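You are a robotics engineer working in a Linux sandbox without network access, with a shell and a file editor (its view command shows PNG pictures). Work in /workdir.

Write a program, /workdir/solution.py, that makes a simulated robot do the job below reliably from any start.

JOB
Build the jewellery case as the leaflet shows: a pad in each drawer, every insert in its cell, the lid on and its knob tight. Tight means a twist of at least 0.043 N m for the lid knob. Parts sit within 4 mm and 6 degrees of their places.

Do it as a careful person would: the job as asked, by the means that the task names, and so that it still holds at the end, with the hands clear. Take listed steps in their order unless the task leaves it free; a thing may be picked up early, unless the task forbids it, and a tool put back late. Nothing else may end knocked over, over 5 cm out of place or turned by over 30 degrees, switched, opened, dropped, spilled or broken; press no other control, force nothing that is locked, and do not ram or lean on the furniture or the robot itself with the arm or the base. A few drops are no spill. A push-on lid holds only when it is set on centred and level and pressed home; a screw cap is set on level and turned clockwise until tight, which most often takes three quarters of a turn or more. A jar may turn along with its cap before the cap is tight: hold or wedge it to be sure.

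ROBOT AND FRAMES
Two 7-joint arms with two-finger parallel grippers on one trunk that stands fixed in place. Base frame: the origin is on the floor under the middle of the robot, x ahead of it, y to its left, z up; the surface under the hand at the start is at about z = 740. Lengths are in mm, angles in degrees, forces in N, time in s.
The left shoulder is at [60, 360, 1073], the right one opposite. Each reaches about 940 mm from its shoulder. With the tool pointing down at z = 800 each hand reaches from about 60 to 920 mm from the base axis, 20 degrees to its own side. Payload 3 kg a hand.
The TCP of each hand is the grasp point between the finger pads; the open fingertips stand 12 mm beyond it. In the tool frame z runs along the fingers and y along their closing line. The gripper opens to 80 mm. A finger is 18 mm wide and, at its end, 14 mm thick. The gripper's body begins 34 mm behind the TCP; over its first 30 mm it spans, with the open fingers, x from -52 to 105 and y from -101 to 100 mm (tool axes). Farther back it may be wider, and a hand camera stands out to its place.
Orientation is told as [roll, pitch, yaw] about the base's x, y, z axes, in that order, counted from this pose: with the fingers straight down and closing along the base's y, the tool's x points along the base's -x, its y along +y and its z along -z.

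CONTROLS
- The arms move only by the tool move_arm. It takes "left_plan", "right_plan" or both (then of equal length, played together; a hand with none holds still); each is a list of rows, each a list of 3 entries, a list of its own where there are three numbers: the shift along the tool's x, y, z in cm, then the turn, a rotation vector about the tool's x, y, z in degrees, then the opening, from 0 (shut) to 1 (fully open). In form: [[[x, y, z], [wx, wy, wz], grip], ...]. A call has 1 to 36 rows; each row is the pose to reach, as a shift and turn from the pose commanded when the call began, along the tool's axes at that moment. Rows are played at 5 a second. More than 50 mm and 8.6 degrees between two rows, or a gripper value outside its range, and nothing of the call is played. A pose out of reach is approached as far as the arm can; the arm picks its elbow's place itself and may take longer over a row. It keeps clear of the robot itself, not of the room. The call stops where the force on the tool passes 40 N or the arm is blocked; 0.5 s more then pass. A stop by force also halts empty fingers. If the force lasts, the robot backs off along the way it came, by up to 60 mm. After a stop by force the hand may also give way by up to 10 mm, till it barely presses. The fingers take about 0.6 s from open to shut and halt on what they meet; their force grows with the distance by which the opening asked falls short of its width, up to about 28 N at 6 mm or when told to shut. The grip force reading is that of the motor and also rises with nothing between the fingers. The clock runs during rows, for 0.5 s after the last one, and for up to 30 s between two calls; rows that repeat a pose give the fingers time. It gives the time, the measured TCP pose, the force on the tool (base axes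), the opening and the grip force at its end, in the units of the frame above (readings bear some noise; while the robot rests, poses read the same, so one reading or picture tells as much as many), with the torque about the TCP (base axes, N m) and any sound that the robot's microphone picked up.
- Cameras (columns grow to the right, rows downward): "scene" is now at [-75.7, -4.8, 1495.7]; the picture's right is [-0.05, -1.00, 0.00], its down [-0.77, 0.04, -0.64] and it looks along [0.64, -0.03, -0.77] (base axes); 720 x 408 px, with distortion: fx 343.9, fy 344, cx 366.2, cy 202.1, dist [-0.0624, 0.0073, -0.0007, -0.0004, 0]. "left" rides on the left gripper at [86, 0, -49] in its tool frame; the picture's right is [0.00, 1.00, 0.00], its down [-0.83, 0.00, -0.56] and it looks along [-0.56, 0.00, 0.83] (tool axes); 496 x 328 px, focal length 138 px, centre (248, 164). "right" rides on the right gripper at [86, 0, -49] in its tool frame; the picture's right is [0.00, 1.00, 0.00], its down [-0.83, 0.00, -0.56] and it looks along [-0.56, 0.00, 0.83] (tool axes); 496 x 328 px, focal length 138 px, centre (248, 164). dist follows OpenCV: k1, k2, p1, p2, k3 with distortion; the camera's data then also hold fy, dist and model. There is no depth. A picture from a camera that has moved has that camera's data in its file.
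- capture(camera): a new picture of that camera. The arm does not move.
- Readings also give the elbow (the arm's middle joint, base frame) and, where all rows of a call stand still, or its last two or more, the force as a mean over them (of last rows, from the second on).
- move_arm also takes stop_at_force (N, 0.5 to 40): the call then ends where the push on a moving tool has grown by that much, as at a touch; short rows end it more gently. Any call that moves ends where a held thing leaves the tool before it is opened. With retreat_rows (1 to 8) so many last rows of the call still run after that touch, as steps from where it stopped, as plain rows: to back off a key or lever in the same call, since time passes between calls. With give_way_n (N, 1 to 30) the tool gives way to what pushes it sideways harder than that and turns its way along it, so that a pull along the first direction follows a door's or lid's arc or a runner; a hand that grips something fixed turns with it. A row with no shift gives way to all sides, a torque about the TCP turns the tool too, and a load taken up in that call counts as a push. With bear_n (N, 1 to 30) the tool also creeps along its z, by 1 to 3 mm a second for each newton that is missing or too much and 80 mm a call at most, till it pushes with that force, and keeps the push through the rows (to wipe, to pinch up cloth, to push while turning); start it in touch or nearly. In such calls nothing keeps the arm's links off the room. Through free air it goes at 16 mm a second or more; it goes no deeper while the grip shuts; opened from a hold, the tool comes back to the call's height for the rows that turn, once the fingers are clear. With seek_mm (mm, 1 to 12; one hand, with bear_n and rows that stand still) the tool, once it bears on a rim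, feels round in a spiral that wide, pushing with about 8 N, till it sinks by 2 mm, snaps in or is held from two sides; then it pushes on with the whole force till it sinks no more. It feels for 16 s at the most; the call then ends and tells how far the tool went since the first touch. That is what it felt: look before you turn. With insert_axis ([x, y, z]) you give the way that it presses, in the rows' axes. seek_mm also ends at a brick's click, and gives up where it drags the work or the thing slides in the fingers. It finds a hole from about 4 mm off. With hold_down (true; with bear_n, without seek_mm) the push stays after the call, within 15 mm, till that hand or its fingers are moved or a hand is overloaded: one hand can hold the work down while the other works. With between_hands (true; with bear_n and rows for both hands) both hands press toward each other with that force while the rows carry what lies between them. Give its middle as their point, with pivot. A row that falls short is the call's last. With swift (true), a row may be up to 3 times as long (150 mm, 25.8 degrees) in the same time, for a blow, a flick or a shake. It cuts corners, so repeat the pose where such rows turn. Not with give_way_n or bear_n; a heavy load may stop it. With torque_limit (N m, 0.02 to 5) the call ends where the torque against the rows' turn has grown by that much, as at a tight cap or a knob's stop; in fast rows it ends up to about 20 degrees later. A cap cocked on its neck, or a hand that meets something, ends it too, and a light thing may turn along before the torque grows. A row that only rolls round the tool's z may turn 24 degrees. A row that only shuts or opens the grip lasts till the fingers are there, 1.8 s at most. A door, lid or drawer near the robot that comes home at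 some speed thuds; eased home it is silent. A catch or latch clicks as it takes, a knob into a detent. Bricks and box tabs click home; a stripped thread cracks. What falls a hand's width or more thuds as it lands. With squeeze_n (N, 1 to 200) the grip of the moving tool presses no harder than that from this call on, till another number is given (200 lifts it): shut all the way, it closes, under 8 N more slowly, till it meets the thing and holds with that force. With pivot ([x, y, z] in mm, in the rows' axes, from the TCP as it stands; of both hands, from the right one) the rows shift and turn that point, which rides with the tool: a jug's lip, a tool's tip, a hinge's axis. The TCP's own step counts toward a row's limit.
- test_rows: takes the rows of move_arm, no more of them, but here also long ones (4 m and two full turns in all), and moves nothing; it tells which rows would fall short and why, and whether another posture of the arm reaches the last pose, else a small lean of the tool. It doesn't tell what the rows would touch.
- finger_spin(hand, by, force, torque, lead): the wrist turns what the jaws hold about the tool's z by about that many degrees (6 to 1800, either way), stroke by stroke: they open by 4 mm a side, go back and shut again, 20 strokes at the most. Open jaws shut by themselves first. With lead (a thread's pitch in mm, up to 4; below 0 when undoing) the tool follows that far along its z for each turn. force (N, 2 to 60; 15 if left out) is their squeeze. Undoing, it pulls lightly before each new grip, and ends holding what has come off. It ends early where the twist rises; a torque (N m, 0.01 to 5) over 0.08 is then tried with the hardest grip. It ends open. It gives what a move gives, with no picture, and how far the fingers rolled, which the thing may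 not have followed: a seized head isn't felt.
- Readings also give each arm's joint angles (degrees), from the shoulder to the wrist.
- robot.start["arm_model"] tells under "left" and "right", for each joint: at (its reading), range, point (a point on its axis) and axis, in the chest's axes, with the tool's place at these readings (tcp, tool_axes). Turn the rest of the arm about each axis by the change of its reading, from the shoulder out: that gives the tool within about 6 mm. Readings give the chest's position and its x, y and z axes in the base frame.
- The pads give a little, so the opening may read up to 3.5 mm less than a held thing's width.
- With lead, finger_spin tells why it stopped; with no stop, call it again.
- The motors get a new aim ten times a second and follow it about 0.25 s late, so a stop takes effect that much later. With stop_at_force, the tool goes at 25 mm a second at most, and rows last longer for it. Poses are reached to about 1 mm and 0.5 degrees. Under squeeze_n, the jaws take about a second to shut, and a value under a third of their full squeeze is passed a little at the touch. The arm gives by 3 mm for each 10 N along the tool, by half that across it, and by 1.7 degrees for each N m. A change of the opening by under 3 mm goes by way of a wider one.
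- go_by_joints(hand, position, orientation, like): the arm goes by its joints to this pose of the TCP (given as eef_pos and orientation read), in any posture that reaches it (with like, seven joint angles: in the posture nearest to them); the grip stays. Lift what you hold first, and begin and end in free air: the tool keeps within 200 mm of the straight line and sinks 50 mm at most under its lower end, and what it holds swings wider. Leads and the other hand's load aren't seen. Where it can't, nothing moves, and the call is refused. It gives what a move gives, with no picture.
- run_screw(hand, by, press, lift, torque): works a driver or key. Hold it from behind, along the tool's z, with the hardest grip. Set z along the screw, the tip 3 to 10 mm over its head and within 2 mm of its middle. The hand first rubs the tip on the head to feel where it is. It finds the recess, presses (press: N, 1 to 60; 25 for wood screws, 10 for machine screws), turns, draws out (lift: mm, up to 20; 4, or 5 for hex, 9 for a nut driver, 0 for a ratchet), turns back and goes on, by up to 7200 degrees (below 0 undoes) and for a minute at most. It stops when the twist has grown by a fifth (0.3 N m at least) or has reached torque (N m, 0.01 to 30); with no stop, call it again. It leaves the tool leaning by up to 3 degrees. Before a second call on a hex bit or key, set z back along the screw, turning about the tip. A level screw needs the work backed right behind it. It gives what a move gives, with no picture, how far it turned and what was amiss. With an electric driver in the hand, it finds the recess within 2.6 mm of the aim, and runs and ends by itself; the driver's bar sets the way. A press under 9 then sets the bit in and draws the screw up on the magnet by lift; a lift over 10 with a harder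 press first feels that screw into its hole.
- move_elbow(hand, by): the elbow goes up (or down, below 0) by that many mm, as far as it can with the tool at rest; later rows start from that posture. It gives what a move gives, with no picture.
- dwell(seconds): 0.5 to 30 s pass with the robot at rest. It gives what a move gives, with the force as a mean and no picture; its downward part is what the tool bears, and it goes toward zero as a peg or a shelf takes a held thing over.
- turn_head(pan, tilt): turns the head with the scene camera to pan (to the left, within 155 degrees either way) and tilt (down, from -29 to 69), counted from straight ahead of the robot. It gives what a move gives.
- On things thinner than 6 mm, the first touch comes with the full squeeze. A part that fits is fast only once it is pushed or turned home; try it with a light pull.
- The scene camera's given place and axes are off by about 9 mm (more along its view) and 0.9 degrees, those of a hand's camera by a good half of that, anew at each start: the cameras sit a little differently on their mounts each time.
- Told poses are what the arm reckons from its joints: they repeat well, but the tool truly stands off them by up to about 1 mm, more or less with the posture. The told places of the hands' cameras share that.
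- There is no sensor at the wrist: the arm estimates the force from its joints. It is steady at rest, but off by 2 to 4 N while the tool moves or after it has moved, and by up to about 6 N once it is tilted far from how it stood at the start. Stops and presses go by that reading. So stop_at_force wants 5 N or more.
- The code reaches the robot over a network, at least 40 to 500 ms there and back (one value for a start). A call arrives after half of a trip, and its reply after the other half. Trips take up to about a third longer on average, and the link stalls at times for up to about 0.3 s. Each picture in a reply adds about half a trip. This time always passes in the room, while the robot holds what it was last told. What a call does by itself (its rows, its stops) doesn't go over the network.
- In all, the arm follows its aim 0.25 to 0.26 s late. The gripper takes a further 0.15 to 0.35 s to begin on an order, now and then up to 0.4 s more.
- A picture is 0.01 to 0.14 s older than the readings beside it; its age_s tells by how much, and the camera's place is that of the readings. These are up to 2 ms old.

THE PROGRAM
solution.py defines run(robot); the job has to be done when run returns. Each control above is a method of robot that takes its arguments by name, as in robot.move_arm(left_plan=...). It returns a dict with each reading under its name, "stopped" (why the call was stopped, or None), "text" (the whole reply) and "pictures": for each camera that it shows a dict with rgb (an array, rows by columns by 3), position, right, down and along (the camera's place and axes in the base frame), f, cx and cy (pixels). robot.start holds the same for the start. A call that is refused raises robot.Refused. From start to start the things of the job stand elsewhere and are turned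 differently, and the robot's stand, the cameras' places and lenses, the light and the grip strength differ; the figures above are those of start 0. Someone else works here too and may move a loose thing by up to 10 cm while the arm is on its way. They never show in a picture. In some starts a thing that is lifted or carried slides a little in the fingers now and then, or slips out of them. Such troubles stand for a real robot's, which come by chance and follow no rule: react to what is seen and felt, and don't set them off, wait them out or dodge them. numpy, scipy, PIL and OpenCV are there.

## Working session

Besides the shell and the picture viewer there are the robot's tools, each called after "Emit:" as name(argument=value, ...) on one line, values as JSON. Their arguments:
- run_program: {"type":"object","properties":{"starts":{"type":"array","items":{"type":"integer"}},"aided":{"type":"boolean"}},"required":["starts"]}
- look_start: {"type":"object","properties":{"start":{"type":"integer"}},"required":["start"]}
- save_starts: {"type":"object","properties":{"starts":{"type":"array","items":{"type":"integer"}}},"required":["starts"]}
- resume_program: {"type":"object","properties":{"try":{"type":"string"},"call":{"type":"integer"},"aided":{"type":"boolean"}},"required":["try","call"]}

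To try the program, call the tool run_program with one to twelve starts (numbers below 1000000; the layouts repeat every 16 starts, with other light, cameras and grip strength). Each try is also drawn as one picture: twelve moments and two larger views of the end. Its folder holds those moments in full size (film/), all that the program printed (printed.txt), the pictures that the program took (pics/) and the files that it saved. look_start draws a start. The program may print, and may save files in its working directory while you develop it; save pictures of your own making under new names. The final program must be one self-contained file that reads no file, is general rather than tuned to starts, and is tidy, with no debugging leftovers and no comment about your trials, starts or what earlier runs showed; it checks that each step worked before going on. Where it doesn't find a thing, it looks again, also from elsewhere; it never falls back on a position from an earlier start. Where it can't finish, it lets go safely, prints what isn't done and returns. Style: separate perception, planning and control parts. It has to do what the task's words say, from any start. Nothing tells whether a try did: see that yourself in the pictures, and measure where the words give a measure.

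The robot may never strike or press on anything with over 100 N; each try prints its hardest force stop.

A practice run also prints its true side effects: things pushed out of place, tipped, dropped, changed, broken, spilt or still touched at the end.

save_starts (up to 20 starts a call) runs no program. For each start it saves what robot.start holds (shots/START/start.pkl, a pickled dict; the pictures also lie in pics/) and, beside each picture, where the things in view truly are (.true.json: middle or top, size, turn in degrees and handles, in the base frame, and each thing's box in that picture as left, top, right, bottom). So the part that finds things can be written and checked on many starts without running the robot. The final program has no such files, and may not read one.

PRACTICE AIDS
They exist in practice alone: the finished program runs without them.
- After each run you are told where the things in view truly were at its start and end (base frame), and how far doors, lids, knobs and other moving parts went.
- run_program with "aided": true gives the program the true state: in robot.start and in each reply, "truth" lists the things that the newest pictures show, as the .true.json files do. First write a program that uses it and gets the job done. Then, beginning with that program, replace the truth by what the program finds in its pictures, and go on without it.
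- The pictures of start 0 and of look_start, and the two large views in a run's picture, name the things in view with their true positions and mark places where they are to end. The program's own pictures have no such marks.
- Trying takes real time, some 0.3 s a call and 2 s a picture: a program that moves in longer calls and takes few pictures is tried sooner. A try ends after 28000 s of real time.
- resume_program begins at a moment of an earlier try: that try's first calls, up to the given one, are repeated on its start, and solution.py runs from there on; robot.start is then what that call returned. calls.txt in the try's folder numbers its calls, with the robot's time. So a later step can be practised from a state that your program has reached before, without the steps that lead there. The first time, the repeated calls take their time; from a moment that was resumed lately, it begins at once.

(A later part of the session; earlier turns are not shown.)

View /workdir/tmp/o.png

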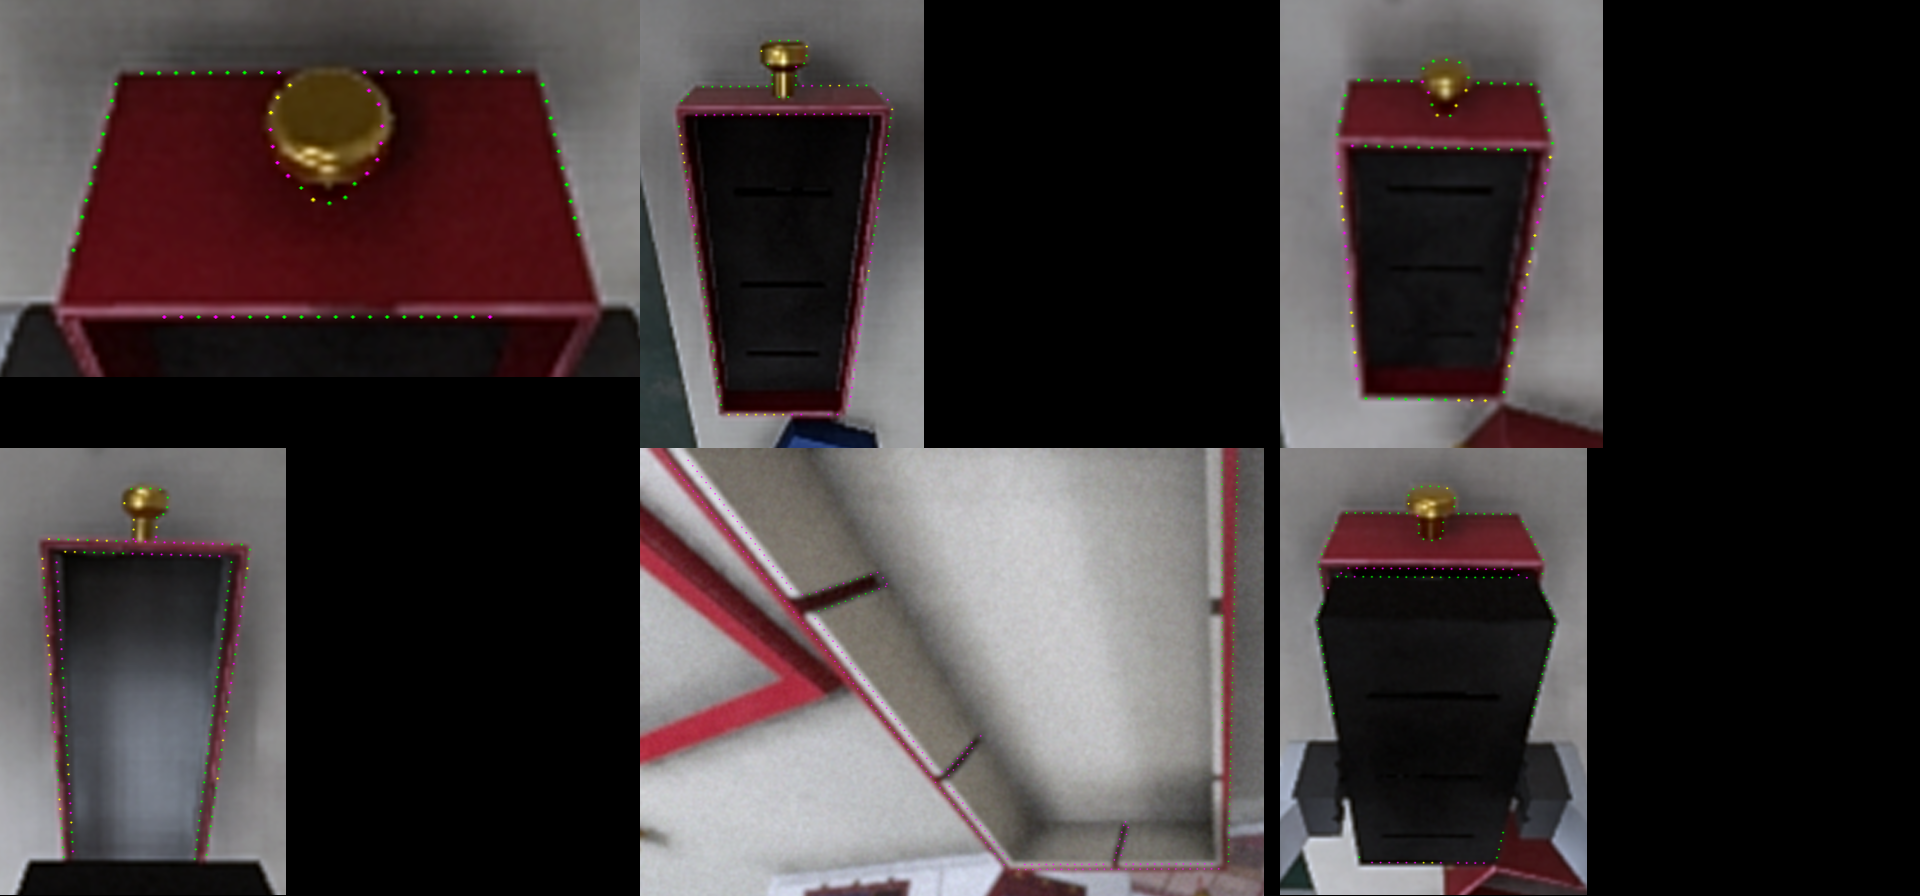

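```bash
cd /workdir && ls && wc -l src/*.py dev/*.py && cat mk.sh && cat src/10_geometry.py src/20_models.py
```

```text
__pycache__
dev
lg.sh
mk.sh
pics
runs
shots
solution.py
src
start0
tmp
   131 src/10_geometry.py
   125 src/20_models.py
   260 src/30_vision.py
   245 src/35_find.py
   107 src/38_bench.py
    51 src/40_reach.py
   376 src/42_plan.py
    96 src/50_arm.py
   386 src/60_build.py
    56 dev/base.py
    79 dev/debug.py
    21 dev/e1.py
    40 dev/e2.py
    18 dev/e3.py
    20 dev/e4.py
    18 dev/e5.py
    58 dev/lib.py
    47 dev/m0.py
    76 dev/meas.py
    22 dev/vis.py
    26 dev/x1.py
    13 dev/x2.py
  2271 total
#!/bin/bash
cd /workdir; cat src/*.py dev/debug.py $@ > solution.py; python -c "
import py_compile;py_compile.compile('solution.py',doraise=True)"; date
"""Builds the jewellery case of the leaflet with two arms and their hand cameras.

The file has five parts: geometry, the models of the parts, perception (finding and measuring
things in pictures), planning (grasps, free places, reach) and control (moves and the job's steps).
Lengths are in mm. A pose is a 4 x 4 matrix; a part's origin is the middle of its underside.
"""
import collections
import itertools

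import cv2
import numpy as np
from scipy import ndimage
from scipy.spatial import ConvexHull
from scipy.spatial.transform import Rotation

# ======================================================================================== geometry

TOOL_DOWN = np.diag([-1.0, 1.0, -1.0, 1.0])
UP = np.array([0.0, 0.0, 1.0])


def make_pose(position=(0, 0, 0), rotation=np.eye(3)):
    pose = np.eye(4)
    pose[:3, :3], pose[:3, 3] = rotation, position
    return pose


def shift(x=0.0, y=0.0, z=0.0):
    return make_pose((x, y, z))


def turn(x=0.0, y=0.0, z=0.0):
    """The pose of a rotation vector in degrees."""
    return make_pose(rotation=Rotation.from_rotvec(np.radians([x, y, z])).as_matrix())


def standing(x, y, z, yaw):
    return shift(x, y, z) @ turn(z=yaw)


def inverse(pose):
    return make_pose(-pose[:3, :3].T @ pose[:3, 3], pose[:3, :3].T)


def apply(pose, points):
    return np.asarray(points, float) @ pose[:3, :3].T + pose[:3, 3]


def to_vector(pose):
    """Shift (mm) and rotation vector (degrees) of a pose, as six numbers."""
    return np.r_[pose[:3, 3], np.degrees(Rotation.from_matrix(pose[:3, :3]).as_rotvec())]


def from_vector(vector):
    return shift(*vector[:3]) @ turn(*vector[3:])


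def yaw_of(pose):
    return float(np.degrees(np.arctan2(pose[1, 0], pose[0, 0])))


def tilt_of(pose):
    return float(np.degrees(np.arccos(np.clip(pose[2, 2], -1, 1))))


def wrap(angle, period=360.0):
    return (angle + period / 2) % period - period / 2


def gap(a, b):
    """Distance (mm) and angle (degrees) between two poses."""
    step = to_vector(inverse(a) @ b)
    return float(np.linalg.norm(step[:3])), float(np.linalg.norm(step[3:]))


def between(a, b, share):
    return a @ from_vector(to_vector(inverse(a) @ b) * share)


def raised(pose, height):
    return shift(z=height) @ pose


class Solid:
    """A convex body of one colour."""

    def __init__(self, vertices, colour):
        self.vertices, self.colour = np.asarray(vertices, float), colour
        self.planes = np.unique(ConvexHull(self.vertices).equations.round(6), axis=0)

    def depths(self, origin, rays):
        """How far along each ray the body begins; infinite where the ray misses it."""
        rate = rays @ self.planes[:, :3].T
        rate[np.abs(rate) < 1e-12] = 1e-12
        reach = -(self.planes[:, :3] @ origin + self.planes[:, 3]) / rate
        enter = np.where(rate < 0, reach, -np.inf).max(axis=1)
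        leave = np.where(rate > 0, reach, np.inf).min(axis=1)
        return np.where((enter <= leave) & (enter > 0), enter, np.inf)


def span(extent):
    return (-extent / 2, extent / 2) if np.isscalar(extent) else extent


def box(x, y, z, colour):
    """A box; each extent is a pair of bounds or a width about zero."""
    return Solid(list(itertools.product(span(x), span(y), span(z))), colour)


def turned_body(profile, colour, sides=24):
    """A body of revolution about z from (radius, z) pairs."""
    angles = np.linspace(0, 2 * np.pi, sides, endpoint=False)
    return Solid([(r * np.cos(a), r * np.sin(a), z) for r, z in profile for a in angles], colour)


def frame(outer, inner, z, colour):
    """Four walls between an outer and an inner rectangle."""
    (ox, oy), (ix, iy) = outer, inner
    return ([box(ox, sorted((s * iy / 2, s * oy / 2)), z, colour) for s in (-1, 1)]
            + [box(sorted((s * ix / 2, s * ox / 2)), iy, z, colour) for s in (-1, 1)])



def tool_pose(position, yaw, pitch=0.0):
    """The tool pointing down and turned by yaw; a positive pitch lifts the camera's side."""
    return make_pose(position) @ turn(z=yaw) @ turn(y=pitch) @ TOOL_DOWN


def tool_yaw(pose):
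    axes = pose @ TOOL_DOWN
    return float(np.degrees(np.arctan2(axes[1, 0] - axes[0, 1], axes[0, 0] + axes[1, 1])))

# ========================================================================================== models

TABLE_Z = 740.0
TIP = 12.0              # the fingertips stand this far beyond the TCP
FULL_OPENING = 80.0


class Shape:
    """A kind of part: its solids, its main colour and the turns about z that leave it the same."""

    def __init__(self, name, solids, colour=None, symmetry=(0, 180)):
        self.name, self.solids, self.colour, self.symmetry = name, solids, colour, symmetry
        self.vertices = np.concatenate([solid.vertices for solid in solids])
        self.size = np.ptp(self.vertices, axis=0)
        self.height = self.size[2]
        self.radius = np.linalg.norm(self.vertices[:, :2], axis=1).max()


class Thing:
    """A shape at a pose. A thing with a host (a drawer, the case, a hand) rides with it."""

    def __init__(self, shape, pose, host=None):
        self.shape, self.host, self.seat = shape, host, pose

    @property
    def pose(self):
        return self.seat if self.host is None else self.host.pose @ self.seat

    @pose.setter
    def pose(self, pose):
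        self.seat = pose if self.host is None else inverse(self.host.pose) @ pose

    @property
    def position(self):
        return self.pose[:3, 3]

    def ride(self, host):
        pose = self.pose
        self.host = host
        self.pose = pose

    def rides(self, other):
        return self.host is not None and (self.host is other or self.host.rides(other))


CASE_SIZE = np.array([167.8, 109.8, 68.6])
TRAY_SIZE = CASE_SIZE[:2] - 12.0
TRAY_FLOOR, SLOT_X, SLOT_WIDTH = 38.6, 26.5, 4.0
BAY_FLOOR, BAY_PITCH = 3.0, 55.0
DRAWER_SIZE, DRAWER_FLOOR = np.array([50.4, 105.8, 28.8]), 2.0
LID_TOP, STUD_TOP, LID_SKIRT = 12.6, 21.5, 8.0


def case_shape():
    length, width, height = CASE_SIZE
    x, y, lining = length / 2 - 3, width / 2 - 3, (TRAY_FLOOR, height - 0.9)
    solids = frame((length, width), (2 * x, 2 * y), (0, height), "red") + [box(2 * x, 2 * y, (0, TRAY_FLOOR), "cream")]
    near, far = SLOT_X - SLOT_WIDTH / 2, SLOT_X + SLOT_WIDTH / 2
    for side in (-1, 1):
        for piece in ((-x, -far), (-near, near), (far, x)):
            solids.append(box(piece, sorted((side * y, side * (y - 3))), lining, "cream"))
        for piece in ((3 - y, -SLOT_WIDTH / 2), (SLOT_WIDTH / 2, y - 3)):
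            solids.append(box(sorted((side * x, side * (x - 3))), piece, lining, "cream"))
    return Shape("case", solids, "red", (0,))


def drawer_shape():
    width, length, height = DRAWER_SIZE
    inner = (width - 3.5, length - 3.5)
    solids = frame((width, length), inner, (0, height), "red") + [box(*inner, (0, DRAWER_FLOOR), "grey")]
    solids += frame(inner, (inner[0] - 0.4, inner[1] - 0.4), (DRAWER_FLOOR, 16), "grey")
    for profile in ([(3, 0), (3, 6.8)], [(5.5, 6.8), (5.5, 10.7)]):
        handle = turned_body(profile, "wood", 16).vertices
        solids.append(Solid(apply(shift(0, -length / 2, 14.7) @ turn(x=90), handle), "wood"))
    return Shape("drawer", solids, "red", (0,))


def lid_shape():
    solids = frame((174, 117), (153.4, 96.4), (LID_TOP - 3, LID_TOP), "red")
    solids += frame((174, 117), (169, 112), (0, LID_TOP - 3), "red")
    solids += [turned_body([(7.6, 12.4), (7.6, 13.0)], "wood"),
               turned_body([(2.5, 13.0), (2.5, STUD_TOP - 2), (0.7, STUD_TOP)], "wood", 12)]
    return Shape("lid", solids, "red")


def knob_shape():
    solids = [turned_body([(6.9, 0), (6.9, 10.9)], "wood"),
              turned_body([(10.6, 10.9), (11.6, 11.9), (11.6, 21.9), (10.6, 22.9)], "wood")]
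    return Shape("knob", solids, "wood", (0, 90, 180, 270))


def roll_shape():
    arc = [(7.25 * np.cos(a), 12.2 + 4.5 * np.sin(a)) for a in np.linspace(0, np.pi, 9)]
    section = [(-7.25, 0), (7.25, 0)] + arc
    return Shape("ring roll", [Solid([(x, y, z) for x in span(48.1) for y, z in section], "dark")], "dark")


def pillow_shape():
    size, radius = np.array([48.6, 46.3, 25.8]), 7.3
    angles = np.linspace(0, np.pi / 2, 4)
    corner = np.array([(np.cos(e) * np.cos(a), np.cos(e) * np.sin(a), np.sin(e)) for e in angles for a in angles])
    vertices = np.concatenate([(size / 2 - radius + radius * corner) * signs
                               for signs in itertools.product((-1, 1), repeat=3)])
    return Shape("watch pillow", [Solid(np.unique(vertices.round(4), axis=0) + (0, 0, size[2] / 2), "pillow")], "pillow")


def hand_shape(opening):
    """The fingers and the gripper's body, a little larger than they are, in the tool frame."""
    outline = [(11, -2, 15), (11, 16, 15), (13, -2, -10), (13, 20, -10), (14, -2, -40), (14, 30, -40)]
    fingers = [Solid([(sign * x, side * (opening / 2 + y), z) for sign in (-1, 1) for x, y, z in outline], "hand")
               for side in (-1, 1)]
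    return Shape("hand", fingers + [box((-52, 24), 210, (-100, -31), "hand")])


CASE, DRAWER, LID, KNOB = case_shape(), drawer_shape(), lid_shape(), knob_shape()
ROLL, PILLOW = roll_shape(), pillow_shape()
PAD = Shape("drawer pad", [box(45.0, 100.4, (0, 15.7), "dark")], "dark")
STUD_PAD = Shape("stud pad", [box(47.9, 45.7, (0, 15.8), "blue")], "blue")
LONG_DIVIDER = Shape("long divider", [box(160.0, 2.4, (0, 28), "wood")], "wood")
SHORT_DIVIDER = Shape("short divider", [box(102.3, 2.4, (0, 28), "wood")], "wood")
RACK = Shape("rack", [box(84.4, 94.7, (0, 15), "wood")], "wood", (0,))
RACK_SEATS = [(LONG_DIVIDER, shift(0, 32, 5)), (SHORT_DIVIDER, shift(0, 0, 5)), (SHORT_DIVIDER, shift(0, -32, 5))]
FULL_RACK = Shape("full rack", RACK.solids + [Solid(apply(seat, shape.vertices), "wood") for shape, seat in RACK_SEATS],
                  "wood", (0,))
```

```bash
cd /workdir && cat src/30_vision.py
```

```text
# ====================================================================================== perception


def soft(value, low, high):
    return np.clip((value - low) / (high - low), 0, 1)


def sample(image, points):
    """Bilinear samples of an image at an (n, m, 2) array of pixel positions."""
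    points = points.astype(np.float32)
    return cv2.remap(image, points[..., 0], points[..., 1], cv2.INTER_LINEAR,
                     borderMode=cv2.BORDER_REPLICATE)


def told_pose(picture):
    axes = np.array([picture["right"], picture["down"], picture["along"]], float).T
    return make_pose(picture["position"], Rotation.from_matrix(axes).as_matrix())


class Camera:
    """A hand's camera: how it is said to sit on the tool, and how it is found to."""

    def __init__(self, picture, tool):
        self.told_mount = inverse(tool) @ told_pose(picture)
        self.mount = self.told_mount


class View:
    """A picture with its camera, balanced so that the table is neutral and of brightness one."""

    def __init__(self, picture, camera, tool, opening, bench):
        rgb = np.asarray(picture["rgb"], np.float32)[..., :3]
        self.camera, self.f = camera, float(picture["f"])
        self.centre = np.array([picture["cx"], picture["cy"]], float) - 0.5
        self.tool = make_pose(tool[:3, 3], (told_pose(picture) @ inverse(camera.told_mount))[:3, :3])
        self.hand, self.beside_hand = [Thing(hand_shape(opening), self.tool)], None
        self.height, self.width = rgb.shape[:2]
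        self.image = (rgb / self._table_colour(rgb, bench)).astype(np.float32)
        smooth = cv2.GaussianBlur(self.image, (0, 0), 0.6)
        self.gradients = [cv2.Scharr(smooth, cv2.CV_32F, *d, scale=1 / 32) for d in ((1, 0), (0, 1))]
        red, green, blue = np.moveaxis(smooth, 2, 0)
        self.brightness = smooth.mean(axis=2)
        redness = (red - green) / (red + green + 0.08)
        warmth = (green - blue) / (green + blue + 0.08)
        self.colours = {
            "red": soft(redness, 0.10, 0.24) * soft(-warmth, -0.08, -0.02),
            "wood": soft((red - blue) / (red + blue + 0.08), 0.10, 0.20) * soft(warmth, 0.02, 0.07),
            "blue": soft((blue - red) / (blue + red + 0.08), 0.18, 0.32),
            "dark": soft(-smooth.max(axis=2), -0.45, -0.28) * soft(-np.abs(redness), -0.25, -0.13)
            * soft((red - blue) / (blue + red + 0.08), -0.3, -0.15),
        }

    @property
    def pose(self):
        return self.tool @ self.camera.mount

    def _table_colour(self, rgb, bench):
        """The usual colour of the pixels that look at the bare table."""
        rows, columns = np.mgrid[0:self.height:3, 0:self.width:3].reshape(2, -1)
        points = self.on_plane(np.c_[columns, rows], TABLE_Z)
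        if bench.ground is None:
            on_table = (points[:, 0] > 420) & (points[:, 0] < 800) & (np.abs(points[:, 1]) < 380)
        else:
            on_table = bench.ground.room_at(points) > 15
        for covers in (bench.things, ()):
            bare = on_table & (self.unhidden(covers)[rows, columns] > 0.9)
            if bare.sum() > 300:
                break
        pixels = rgb[rows, columns][bare if bare.sum() > 300 else slice(None)] + 1.0
        brightness = pixels.sum(axis=1)
        return np.median(pixels[brightness > 0.7 * np.median(brightness)], axis=0)

    def project(self, points):
        local = apply(inverse(self.pose), points)
        return local[..., :2] / np.maximum(local[..., 2:], 1.0) * self.f + self.centre

    def depth(self, points):
        return apply(inverse(self.pose), points)[..., 2]

    def rays(self, pixels):
        flat = (np.asarray(pixels, float) - self.centre) / self.f
        return np.concatenate([flat, np.ones_like(flat[..., :1])], axis=-1) @ self.pose[:3, :3].T

    def on_plane(self, pixels, z):
        rays = self.rays(pixels)
        return self.pose[:3, 3] + rays * (z - self.pose[2, 3]) / np.minimum(rays[..., 2:], -1e-3)

    def holds(self, pixels, margin=0.0):
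        return ((pixels >= margin) & (pixels <= np.array([self.width, self.height]) - 1 - margin)).all(axis=-1)

    def layer(self, colour):
        """How much each pixel has that colour. A pillow has the table's hue and only stands out as lighter."""
        if colour != "pillow":
            return self.colours[colour]
        plain = 1 - np.max(list(self.colours.values()), axis=0)
        around = cv2.GaussianBlur(self.brightness * plain, (0, 0), 16) / (cv2.GaussianBlur(plain, (0, 0), 16) + 1e-3)
        neutral = soft(-np.abs(self.image[..., 2] - self.image[..., 0]) / (self.brightness + 0.05), -0.2, -0.1)
        lighter = soft(self.brightness / (around + 0.01), 0.85, 1.3)
        return (plain * neutral * (lighter - 0.33) + 0.33).astype(np.float32)

    def unhidden(self, things=()):
        """One where neither the hand nor any of the things covers the picture."""
        if self.beside_hand is None:
            rows, columns = np.mgrid[0:self.height:4, 0:self.width:4] + 1.5
            free = np.isinf(self.first_hits(np.c_[columns.ravel(), rows.ravel()], self.hand)[0])
            self.beside_hand = cv2.resize(free.reshape(rows.shape).astype(np.float32), (self.width, self.height))
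        mask = self.beside_hand.copy()
        for thing in things:
            corners = apply(thing.pose, thing.shape.vertices)
            if self.depth(corners).min() > 5:
                outline = cv2.convexHull(np.rint(self.project(corners)).astype(np.int32))
                cv2.polylines(cv2.fillConvexPoly(mask, outline, 0), [outline], True, 0, 3)
        return mask

    def first_hits(self, pixels, things):
        """Depth and colour of the nearest modelled solid at each pixel."""
        rays = self.rays(pixels)
        nearest, colour = np.full(len(pixels), np.inf), np.full(len(pixels), "table", dtype="U6")
        for thing in things:
            to_thing = inverse(thing.pose)
            origin, local_rays = apply(to_thing, self.pose[:3, 3]), rays @ to_thing[:3, :3].T
            for solid in thing.shape.solids:
                corners = apply(thing.pose, solid.vertices)
                depth, outline = self.depth(corners), self.project(corners)
                if depth.max() < 5:
                    continue
                near = np.arange(len(pixels))
                if depth.min() > 5:
                    near = near[((pixels >= outline.min(axis=0)) & (pixels <= outline.max(axis=0))).all(axis=1)]
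                if len(near):
                    found = solid.depths(origin, local_rays[near])
                    closer = found < nearest[near]
                    nearest[near[closer]], colour[near[closer]] = found[closer], solid.colour
        return nearest, colour


class Edges:
    """Points on the visible outlines of a thing's model, and where the picture shows them."""

    def __init__(self, view, thing, others=(), spacing=3.0):
        self.view, self.thing = view, thing
        found = [self._outline(index, solid, spacing) for index, solid in enumerate(thing.shape.solids)]
        found = [part for part in found if part is not None] or [np.zeros((0, 9))]
        table = np.concatenate(found)
        pixels = view.project(apply(thing.pose, table[:, :3]))
        inside = view.holds(pixels, 4)
        table, pixels = table[inside], pixels[inside]
        scene = [thing] + [other for other in list(others) + view.hand if other is not thing]
        steps = np.array([-0.05, 0.05, -1.8, 1.8])[:, None, None]
        depths, colours = view.first_hits((pixels + steps * table[:, 3:5]).reshape(-1, 2), scene)
        depths, colours = depths.reshape(4, -1), colours.reshape(4, -1)
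        own_depth = view.depth(apply(thing.pose, table[:, :3]))
        own_colour = np.array([solid.colour for solid in thing.shape.solids])[table[:, 5].astype(int)]
        keep = ((depths[0] > own_depth - 1.0) & (colours[0] == own_colour) & (colours[1] != own_colour)
                & (depths[1] > own_depth - 1.0) & (colours != "hand").all(axis=0)
                & (colours[2] == colours[0]) & (colours[3] == colours[1]))
        self.points, self.normals, self.source = table[keep, :3], table[keep, 3:5], table[keep, 5:]
        self.inner, self.outer = colours[0][keep], colours[1][keep]
        self.seen, self.weights = pixels[keep], np.zeros(keep.sum())

    def _outline(self, index, solid, spacing):
        """Rows of: point in the thing's frame, outward normal in the picture, solid, two vertices, share."""
        view = self.view
        corners = apply(self.thing.pose, solid.vertices)
        depth = view.depth(corners)
        if depth.min() < 5 or solid.colour == "hand":
            return None
        flat = view.project(corners)
        first = cv2.convexHull(flat.astype(np.float32), returnPoints=False).ravel()
        second = np.roll(first, -1)
        along = flat[second] - flat[first]
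        length = np.linalg.norm(along, axis=1) + 1e-9
        ends = np.cumsum(length)
        marks = np.arange(spacing / 2, min(ends[-1], 4000), spacing)
        side = np.searchsorted(ends, marks)
        along = along / length[:, None]
        to_end = ends[side] - marks
        sharp = (along * np.roll(along, -1, axis=0)).sum(axis=1) < 0.8
        clear = ~((sharp[side] & (to_end < 1.2)) | (np.roll(sharp, 1)[side] & (length[side] - to_end < 1.2)))
        side, share = side[clear], 1 - to_end[clear] / length[side[clear]]
        a, b = first[side], second[side]
        share = share * depth[a] / (share * depth[a] + (1 - share) * depth[b])
        points = solid.vertices[a] + share[:, None] * (solid.vertices[b] - solid.vertices[a])
        return np.c_[points, along[side, 1], -along[side, 0], np.full(len(a), index), a, b, share]

    def search(self, reach):
        """Looks across each outline point for the nearest edge that has the right colours."""
        view, normals = self.view, self.normals
        if not len(normals):
            return self
        pixels = view.project(apply(self.thing.pose, self.points))
        offsets = np.arange(-np.ceil(reach) - 2, np.ceil(reach) + 2.1, 0.5)
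        line = pixels[:, None] + offsets[None, :, None] * normals[:, None]
        sideways = np.c_[-normals[:, 1], normals[:, 0]][:, None]
        slope = sum(sample(view.gradients[k], line + t * sideways) * normals[:, k, None, None]
                    for k in (0, 1) for t in (-0.8, 0.8)) / 2
        strength = np.linalg.norm(slope, axis=2)
        agreement = np.zeros_like(strength)
        for name, colour in view.colours.items():
            profile = sample(colour, line)
            drop = np.roll(profile, 3, axis=1) - np.roll(profile, -4, axis=1)
            rise = np.roll(profile, -3, axis=1) - np.roll(profile, 4, axis=1)
            agreement = np.maximum(agreement, np.where((self.inner == name)[:, None], drop, 0))
            agreement = np.maximum(agreement, np.where((self.outer == name)[:, None], rise, 0))
        plain = ~np.isin(self.inner, list(view.colours)) & ~np.isin(self.outer, list(view.colours))
        agreement[plain] = np.where(self.inner[plain, None] == "pillow", 0.6 + 0.4 * (slope[plain].sum(axis=2) < 0), 0.3)
        peak = (strength >= np.roll(strength, 1, axis=1)) & (strength > np.roll(strength, -1, axis=1))
        usable = peak & (np.abs(offsets) <= reach) & view.holds(line, 1.5)
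        quality = usable * soft(agreement, 0.15, 0.6) * soft(strength, 0.015, 0.12)
        best = (quality * np.exp(-0.5 * (offsets / reach) ** 2)).argmax(axis=1).clip(2, len(offsets) - 3)
        rows = np.arange(len(best))
        near = np.stack([strength[rows, best + k] for k in range(-2, 3)], axis=1)
        curve = near @ np.array([2, -1, -2, -1, 2]) / 7
        fine = np.clip(-(near @ np.arange(-2, 3) / 10) / np.minimum(curve, -1e-6), -1, 1) * 0.5
        self.seen = pixels + (offsets[best] + fine)[:, None] * normals
        self.weights = quality[rows, best]
        return self

    def residuals(self):
        """Distances in pixels from the model's outline to the edges found."""
        return ((self.seen - self.view.project(apply(self.thing.pose, self.points))) * self.normals).sum(axis=1)

    def jacobians(self):
        """How the outline moves with the thing and with the camera, each in its own frame."""
        to_camera = inverse(self.view.pose) @ self.thing.pose
        local = apply(to_camera, self.points)
        rate = np.c_[self.normals, -(self.normals * local[:, :2]).sum(axis=1) / local[:, 2]]
        rate *= self.view.f / local[:, 2:]
        own = rate @ to_camera[:3, :3]
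        return (np.c_[own, np.radians(np.cross(self.points, own))],
                -np.c_[rate, np.radians(np.cross(local, rate))])

    def support(self, tolerance=0.9):
        """The share of the outline points that have an edge close by."""
        return float(((np.abs(self.residuals()) < tolerance) & (self.weights > 0.1)).mean()) if len(self.points) else 0.0


def robust_weights(edges, scale):
    return edges.weights / (1 + (edges.residuals() / scale) ** 2) ** 2


def fit_pose(thing, views, freedom, others=(), reaches=(6, 4, 2.5, 1.5)):
    """Moves a thing's pose till its outline lies on the edges in the views.

    freedom gives the spread allowed in each of its six coordinates. Returns the share of the
    outline that the pictures confirm."""
    start, prior = thing.pose.copy(), 1 / np.maximum(freedom, 1e-3) ** 2
    for reach in reaches:
        sets = [Edges(view, thing, others).search(reach) for view in views]
        for scale in (reach, reach / 2, reach / 3):
            normal, pull = np.diag(prior), -prior * to_vector(inverse(start) @ thing.pose)
            for edges in sets:
                rate, weights = edges.jacobians()[0], robust_weights(edges, scale)
                normal = normal + (rate.T * weights) @ rate
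                pull = pull + (rate.T * weights) @ edges.residuals()
            thing.pose = thing.pose @ from_vector(np.linalg.solve(normal, pull))
    count = sum(len(edges.points) for edges in sets)
    return sum(edges.support() * len(edges.points) for edges in sets) / count if count >= 8 else 0.0
```

```bash
cd /workdir && cat src/35_find.py src/38_bench.py
```

```text
class Grid:
    """Square cells over a patch of the table; rows run along x, columns along y."""

    def __init__(self, low, high, cell=2.5):
        self.low, self.cell = np.asarray(low, float), cell
        self.x, self.y = np.meshgrid(np.arange(low[0], high[0], cell), np.arange(low[1], high[1], cell), indexing="ij")

    def cells(self, points):
        index = np.rint((np.asarray(points)[..., :2] - self.low) / self.cell).astype(int)
        return index[..., 0].clip(0, self.x.shape[0] - 1), index[..., 1].clip(0, self.x.shape[1] - 1)

    def paint(self, image, points, value=1):
        """Fills the convex hull of the points."""
        hull = cv2.convexHull(np.rint((points[:, 1::-1] - self.low[::-1]) / self.cell * 16).astype(np.int32))
        return cv2.fillConvexPoly(image, hull, value, shift=4)

    def overhead(self, views, height, layer, hidden_by=()):
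        """The mean of a layer of the views on the level at that height, and how well each cell is seen."""
        points = np.dstack([self.x, self.y, np.full_like(self.x, TABLE_Z + height)])
        total, weight = 0.0, 1e-6
        for view in views:
            pixels, rays = view.project(points), points - view.pose[:3, 3]
            steepness = (rays[..., 2] ** 2 / (rays ** 2).sum(axis=2)) ** 2
            seen = steepness * view.holds(pixels, 2) * sample(view.unhidden(hidden_by), pixels)
            total, weight = total + seen * sample(layer(view), pixels), weight + seen
        return (total / weight).astype(np.float32), weight


WHOLE_TABLE = Grid((250, -850), (1050, 750))


def stencil(shape, yaw, cell):
    """A kernel that gives the mean over a shape's coloured top less the mean over a band beside it."""
    half = (np.ceil(shape.radius / cell) + 7) * cell
    grid = Grid((-half, -half), (half + cell / 2, half + cell / 2), cell)
    top = np.zeros(grid.x.shape, np.uint8)
    for solid in shape.solids:
        if solid.colour == shape.colour:
            grid.paint(top, apply(turn(z=yaw), solid.vertices))
    distance = ndimage.distance_transform_edt(top == 0) * cell
    band = (distance > 3) & (distance <= 12)
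    if shape is CASE:
        inside = ndimage.binary_fill_holes(top)
        top, band = (distance <= 6) & ((top > 0) | ~inside), band & inside
    return (top / top.sum() - band / band.sum()).astype(np.float32)


def candidates(shape, views, grid, allowed, count, hidden_by):
    """The poses on the table at which the views' colours look most like the shape, with their scores."""
    height = max(solid.vertices[:, 2].max() for solid in shape.solids if solid.colour == shape.colour)
    picture, weight = grid.overhead(views, height - 5 * (shape is not CASE), lambda view: view.layer(shape.colour), hidden_by)
    period = 360 if shape is FULL_RACK else 360 // max(len(shape.symmetry), 2)
    yaws = np.arange(0, period, min(12, 500 / shape.radius))
    scores = np.array([cv2.filter2D(picture, -1, stencil(shape, yaw, grid.cell)) for yaw in yaws])
    best = scores.max(axis=0) * (weight > 0.03) * allowed
    peaks = np.argwhere((best == ndimage.maximum_filter(best, 9)) & (best > 0.08))
    peaks = sorted(map(tuple, peaks), key=lambda cell: -best[cell])[:count]
    return [(best[cell], standing(grid.x[cell], grid.y[cell], TABLE_Z, yaws[scores[:, cell[0], cell[1]].argmax()]))
            for cell in peaks]


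def best_views(thing, views, count):
    """The views that show a thing whole and from nearest."""
    middle = thing.position + (0, 0, thing.shape.height / 2)
    around = middle + 0.7 * thing.shape.radius * np.array([(0, 0, 0), (1, 0, 0), (-1, 0, 0), (0, 1, 0), (0, -1, 0)])

    def worth(view):
        pixels = view.project(around)
        shown = (view.holds(pixels, 2) * sample(view.unhidden(), pixels[None])[0]).mean()
        return (shown - 0.5) / np.linalg.norm(view.pose[:3, 3] - middle)

    return sorted([view for view in views if worth(view) > 0], key=worth, reverse=True)[:count]


def footprint(thing):
    """The smallest rectangle round a thing, seen from above."""
    return cv2.minAreaRect(apply(thing.pose, thing.shape.vertices)[:, :2].astype(np.float32))


def overlap(a, b):
    """The share of the smaller thing's footprint that the other one covers."""
    first, second = footprint(a), footprint(b)
    _, common = cv2.rotatedRectangleIntersection(first, second)
    if common is None:
        return 0.0
    return cv2.contourArea(cv2.convexHull(common)) / min(np.prod(first[1]), np.prod(second[1]))


def glimpses(thing, views, spots, layer):
    """For each view that shows the spots on a thing's +y or -y side: the layer there and how squarely it looks."""
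    found = []
    for view in views:
        pixels = view.project(apply(thing.pose, spots))
        if view.holds(pixels, 2).all() and sample(view.unhidden(), pixels[None]).min() > 0.9:
            middle = np.mean(spots, axis=0)
            eye = apply(inverse(thing.pose), view.pose[:3, 3]) - middle
            found.append((layer(view, pixels[None]), np.sign(middle[1]) * eye[1] / np.linalg.norm(eye)))
    return np.array(found).reshape(-1, 2).T


def face_drawer(drawer, views):
    """Turns a drawer's model round if the views show the brass knob at its other end."""
    brass = []
    for side in (-1, 1):
        head = [(x, side * (DRAWER_SIZE[1] / 2 + 8), 16) for x in (-2, 0, 2)]
        values, facing = glimpses(drawer, views, head, lambda view, at: sample(view.colours["wood"], at).mean())
        brass.append(np.average(np.r_[values, 0.15], weights=np.r_[soft(facing, -0.3, 0.1), 0.1]))
    if brass[1] > brass[0]:
        drawer.pose = drawer.pose @ turn(z=180)


def face_case(case, views):
    """Turns the case's model so that its front is where the views show the shade of the bays. True if that is plain."""
    def shade(view, at):
        bays, wall = np.median(sample(view.image[..., 0], at).reshape(2, -1), axis=1)
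        return np.log((wall + 0.02) / (bays + 0.02))

    shades = []
    for side in (-1, 1):
        spots = [(bay * BAY_PITCH + x, side * CASE_SIZE[1] / 2, z) for z in (26, 47) for bay in (-1, 0, 1) for x in (-14, 0, 14)]
        values, facing = glimpses(case, views, spots, shade)
        shades.append(np.average(np.r_[values, 0.33], weights=np.r_[soft(facing, 0.2, 0.5), 0.05]))
    if shades[1] > shades[0]:
        case.pose = case.pose @ turn(z=180)
    return abs(shades[0] - shades[1]) > 0.18


def centre_pillow(pillow, view):
    """Centres a pillow's model between its shaded shoulders. Returns how much longer it looks along x than y."""
    across, along = np.arange(19, 27.6, 0.25), np.arange(-13, 13.1)
    strip, shoulders = np.dstack(np.broadcast_arrays(across[:, None], along[None], 21.0)), []
    for quarter in (0, 90, 180, 270):
        light = np.log(sample(view.image.mean(axis=2), view.project(apply(pillow.pose @ turn(z=quarter), strip))) + 0.05)
        slope = ndimage.gaussian_filter1d(light, 2.5, axis=0, order=1, mode="nearest")
        shoulders.append(across[np.median(slope, axis=1).argmin()])
    right, back, left, front = shoulders
    pillow.pose = pillow.pose @ shift((right - left) / 2, (back - front) / 2)
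    return right + left - back - front


ON_TABLE = np.array([30, 30, 0, 0, 0, 30.0])


def fit_standing(thing, views, others, reaches=(4, 2.5, 1.5)):
    """Fits a thing on the table; one that is nearly square is tried in quarter turns too. Returns the support."""
    start, trials = thing.pose, []
    for quarter in {FULL_RACK: (0, 90, 180, 270), PILLOW: (0, 90), STUD_PAD: (0, 90)}.get(thing.shape, (0,)):
        thing.pose = start @ turn(z=quarter)
        support = fit_pose(thing, views, ON_TABLE, others, reaches)
        closeness = sum(robust_weights(Edges(view, thing, others).search(2), 1.5).sum() for view in views)
        trials.append((closeness, support, thing.pose))
    _, support, thing.pose = max(trials, key=lambda trial: trial[0])
    return support


def find(wanted, views, grid, allowed=True, known=(), least=0.1):
    """Finds things of the wanted shapes (one for each entry) that stand on the table beside the known ones."""
    found, known = [], list(known)
    for shape in sorted(set(wanted), key=lambda shape: -shape.size.prod()):
        tall = [thing for thing in known + found if thing.shape is CASE or thing.position[2] > TABLE_Z + 30]
        in_the_way = [thing for thing in known + found if thing.host is None]
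        rated = []
        for score, pose in candidates(shape, views, grid, allowed, 2 * wanted.count(shape) + 5, tall):
            thing = Thing(shape, pose)
            chosen = best_views(thing, views, 4)
            if chosen and all(overlap(thing, other) < 0.3 for other in in_the_way):
                rated.append((score * fit_standing(thing, chosen, tall), thing))
        for quality, thing in sorted(rated, key=lambda pair: -pair[0]):
            missing = wanted.count(shape) - sum(other.shape is shape for other in found)
            if missing and quality > least and all(overlap(thing, other) < 0.2 for other in in_the_way + found):
                if shape is DRAWER:
                    face_drawer(thing, views)
                found.append(thing)
    return found


def calibrate(things, views, reaches):
    """Adjusts the cameras' mounts and the things' places together till all the views agree."""
    cameras = list(dict.fromkeys(view.camera for view in views))
    first_camera = 3 * len(things)
    spread = np.r_[np.tile([30.0, 30, 30], len(things)), np.tile([6, 6, 10, 0.6, 0.6, 0.6], len(cameras))]
    tall = [thing for thing in things if thing.shape.height > 25]
    for reach in reaches:
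        sets = [(index, Edges(view, thing, tall).search(reach))
                for index, thing in enumerate(things) for view in best_views(thing, views, 7)]
        for scale in (reach, reach / 2, reach / 3):
            offsets = [to_vector(inverse(camera.told_mount) @ camera.mount) for camera in cameras]
            normal, pull = np.diag(1 / spread ** 2), -np.concatenate([np.zeros(first_camera)] + offsets) / spread ** 2
            for index, edges in sets:
                with_thing, with_camera = edges.jacobians()
                rate, weights = np.c_[with_thing[:, [0, 1, 5]], with_camera], robust_weights(edges, scale)
                columns = np.r_[3 * index + np.arange(3), first_camera + 6 * cameras.index(edges.view.camera) + np.arange(6)]
                normal[np.ix_(columns, columns)] += (rate.T * weights) @ rate
                pull[columns] += (rate.T * weights) @ edges.residuals()
            step = np.linalg.solve(normal, pull)
            for thing, (x, y, yaw) in zip(things, step[:first_camera].reshape(-1, 3)):
                thing.pose = thing.pose @ standing(x, y, 0, yaw)
            for camera, change in zip(cameras, step[first_camera:].reshape(-1, 6)):
                camera.mount = camera.mount @ from_vector(change)
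    return np.average([edges.support() for _, edges in sets], weights=[len(edges.points) for _, edges in sets])


def largest_patch(mask):
    labels, count = ndimage.label(mask)
    return labels == 1 + np.argmax(np.bincount(labels.ravel())[1:]) if count else mask


class Ground:
    """The table without the parts: where it is bare, and how high the carton and the leaflet stand on it."""

    CARTON_HEIGHT, LEAFLET_SLOPE = 76.0, 1.8

    def __init__(self, views, things):
        grid = WHOLE_TABLE

        def tinted(view):
            red, _, blue = np.moveaxis(cv2.GaussianBlur(view.image, (0, 0), 1.2) + 0.02, 2, 0)
            return np.maximum(soft(np.abs(np.log(blue / red)), 0.03, 0.09), soft(-view.brightness, -0.45, -0.3))

        tint, weight = grid.overhead(views, 0, tinted, things)
        wood, _ = grid.overhead(views, 0, lambda view: view.colours["wood"], things)
        foreign = ndimage.grey_closing((tint > 0.5) & (weight > 0.01), 5)
        covered = np.zeros(grid.x.shape, np.uint8)
        for thing in things:
            grid.paint(covered, apply(thing.pose, thing.shape.vertices))
        seen = (weight > 0.01) | ndimage.binary_dilation(covered, iterations=16)
        carton = largest_patch(ndimage.binary_opening(wood > 0.5, iterations=8))
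        carton = ndimage.binary_dilation(carton, iterations=2)
        places = np.array([thing.position for thing in things])
        behind = (grid.x > np.median(places[:, 0])) & (grid.y > places[:, 1].min()) & (grid.y < places[:, 1].max())
        card = largest_patch(ndimage.binary_opening(foreign & behind & ~carton, iterations=3))
        if card.any():
            card = grid.paint(np.zeros_like(covered), np.c_[grid.x[card], grid.y[card]]) > 0
            card = ndimage.maximum_filter(card, (7, 21))
        ramp = np.minimum(np.cumsum(card, axis=0) * grid.cell * self.LEAFLET_SLOPE, 310) * card
        self.heights = (TABLE_Z + np.maximum(ramp, carton * self.CARTON_HEIGHT)).astype(np.float32)
        off_table = ndimage.grey_opening(foreign, 13) | card | carton
        self.bare = ndimage.binary_fill_holes(largest_patch(seen & ~off_table)) & ~card & ~carton
        self.room = ndimage.distance_transform_edt(np.pad(self.bare, 1))[1:-1, 1:-1] * grid.cell

    def room_at(self, points):
        """How far points are from the end of the bare table."""
        return self.room[WHOLE_TABLE.cells(points)]


STOCK = [CASE, FULL_RACK, LID, KNOB] + [DRAWER, PAD, ROLL] * 3 + [STUD_PAD, PILLOW] * 2
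LANDMARKS = [CASE, FULL_RACK, LID] + [DRAWER, PAD] * 3 + [STUD_PAD] * 2


class Bench:
    """What is known of the table and of the things on it."""

    def __init__(self, things=(), ground=None):
        self.things, self.ground = list(things), ground
        self.lengthwise = collections.Counter()     # for each pillow, the evidence that its x is the longer side

    def without(self, things):
        return Bench([thing for thing in self.things if not any(thing is out or thing.rides(out) for out in things)], self.ground)

    def take_stock(self, views):
        """Calibrates the cameras and finds all the parts. Returns the shapes that are missing."""
        landmarks = find(LANDMARKS, views, WHOLE_TABLE, least=0.04)
        if len(landmarks) < 3:
            return STOCK
        calibrate([thing for thing in landmarks if thing.shape not in (CASE, FULL_RACK)], views, (6, 4, 2.5))
        self.ground = Ground(views, find(LANDMARKS, views, WHOLE_TABLE))
        self.things = find(STOCK, views, WHOLE_TABLE, self.ground.room > 8)
        calibrate([thing for thing in self.things if thing.shape is not PILLOW], views, (2.5, 1.5))
        missing = list(STOCK)
        for thing in self.things:
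            missing.remove(thing.shape)
        for rack in self.all(FULL_RACK):
            rack.shape = RACK
            self.things += [Thing(shape, seat, rack) for shape, seat in RACK_SEATS]
        return missing

    def all(self, shape):
        return [thing for thing in self.things if thing.shape is shape]

    def loose(self):
        return [thing for thing in self.things if thing.host is None and thing.shape is not RACK]

    def near(self, thing, margin=60):
        return [other for other in self.things if other is not thing and np.linalg.norm(
            other.position[:2] - thing.position[:2]) < other.shape.radius + thing.shape.radius + margin]

    def measure(self, thing, view, freedom, reaches=(5, 3, 2, 1.5)):
        """Corrects a thing's pose from a close view. False, and no change, if the view doesn't show it there."""
        before = thing.pose
        support = fit_pose(thing, [view], np.array(freedom, float), self.near(thing), reaches)
        note("measure", thing, support, to_vector(inverse(before) @ thing.pose), view)
        if support < (0.35 if thing.shape is PILLOW else 0.5):
            thing.pose = before
            return False
        return True

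    def measure_standing(self, thing, view):
        """The same for a thing that stands on the table."""
        before = thing.pose
        support = fit_standing(thing, [view], self.near(thing), (6, 3, 2, 1.5))
        note("standing", thing, support, to_vector(inverse(before) @ thing.pose), view)
        if support < (0.35 if thing.shape is PILLOW else 0.5):
            thing.pose = before
            return False
        if thing.shape is PILLOW:
            thing.pose = thing.pose @ turn(z=90 * round((yaw_of(before) - yaw_of(thing.pose)) / 90))
            self.lengthwise[thing] += centre_pillow(thing, view)
            note("lengthwise", self.lengthwise[thing])
            if self.lengthwise[thing] < 0:
                thing.pose, self.lengthwise[thing] = thing.pose @ turn(z=90), -self.lengthwise[thing]
        return True

    def measure_held(self, thing, view):
        """The same for a thing in the fingers, which may have slid or swung between them."""
        seat = thing.seat

        def freedom(*spread):
            """From the tool's axes to the thing's."""
            return (np.reshape(spread, (2, 3)) @ np.abs(seat[:3, :3]).round()).ravel()

        if not self.measure(thing, view, freedom(8, 1, 8, 1, 12, 10 if thing.shape is LID else 1), (8, 5, 3, 2, 1.5)):
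            return False
        sunk, swung = (thing.seat - seat)[2, 3], tilt_of(inverse(seat) @ thing.seat)
        if abs(sunk) < 1.8 and swung < 1.8 and thing.shape is not LID:
            slid, thing.seat = thing.seat, seat
            if not self.measure(thing, view, freedom(2, 1, 0.03, 0.02, 0.02, 1), (4, 2.5, 1.5)):
                thing.seat = slid
        return True

    def search(self, thing, views, radius=160):
        """Looks for a thing that isn't where it was. True if it is found standing on the table."""
        grid = Grid(np.maximum(thing.position[:2] - radius - thing.shape.radius, WHOLE_TABLE.low),
                    np.minimum(thing.position[:2] + radius + thing.shape.radius, (1050, 750)))
        known = [other for other in self.things if other is not thing and not other.rides(thing)]
        allowed = self.ground.room_at(np.dstack([grid.x, grid.y])) > 5
        found = find([thing.shape], views, grid, allowed, known, 0.15)
        note("search", thing, [t.position for t in found])
        if found:
            turned = abs(wrap(yaw_of(found[0].pose) - yaw_of(thing.pose))) > 90
            thing.host, thing.pose = None, found[0].pose @ turn(z=180 * (thing.shape is CASE and turned))
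            self.lengthwise[thing] = 0
        return bool(found)

    def keep_track(self, view, apart_from):
        """Follows the loose things in a view that have been moved since they were last seen."""
        for thing in self.loose():
            if thing is not apart_from and np.linalg.norm(thing.position[:2] - view.tool[:2, 3]) < 200:
                edges = Edges(view, thing, self.near(thing, 120)).search(3)
                if len(edges.points) > 12 and edges.support(2.0) < 0.3:
                    self.search(thing, [view])
```

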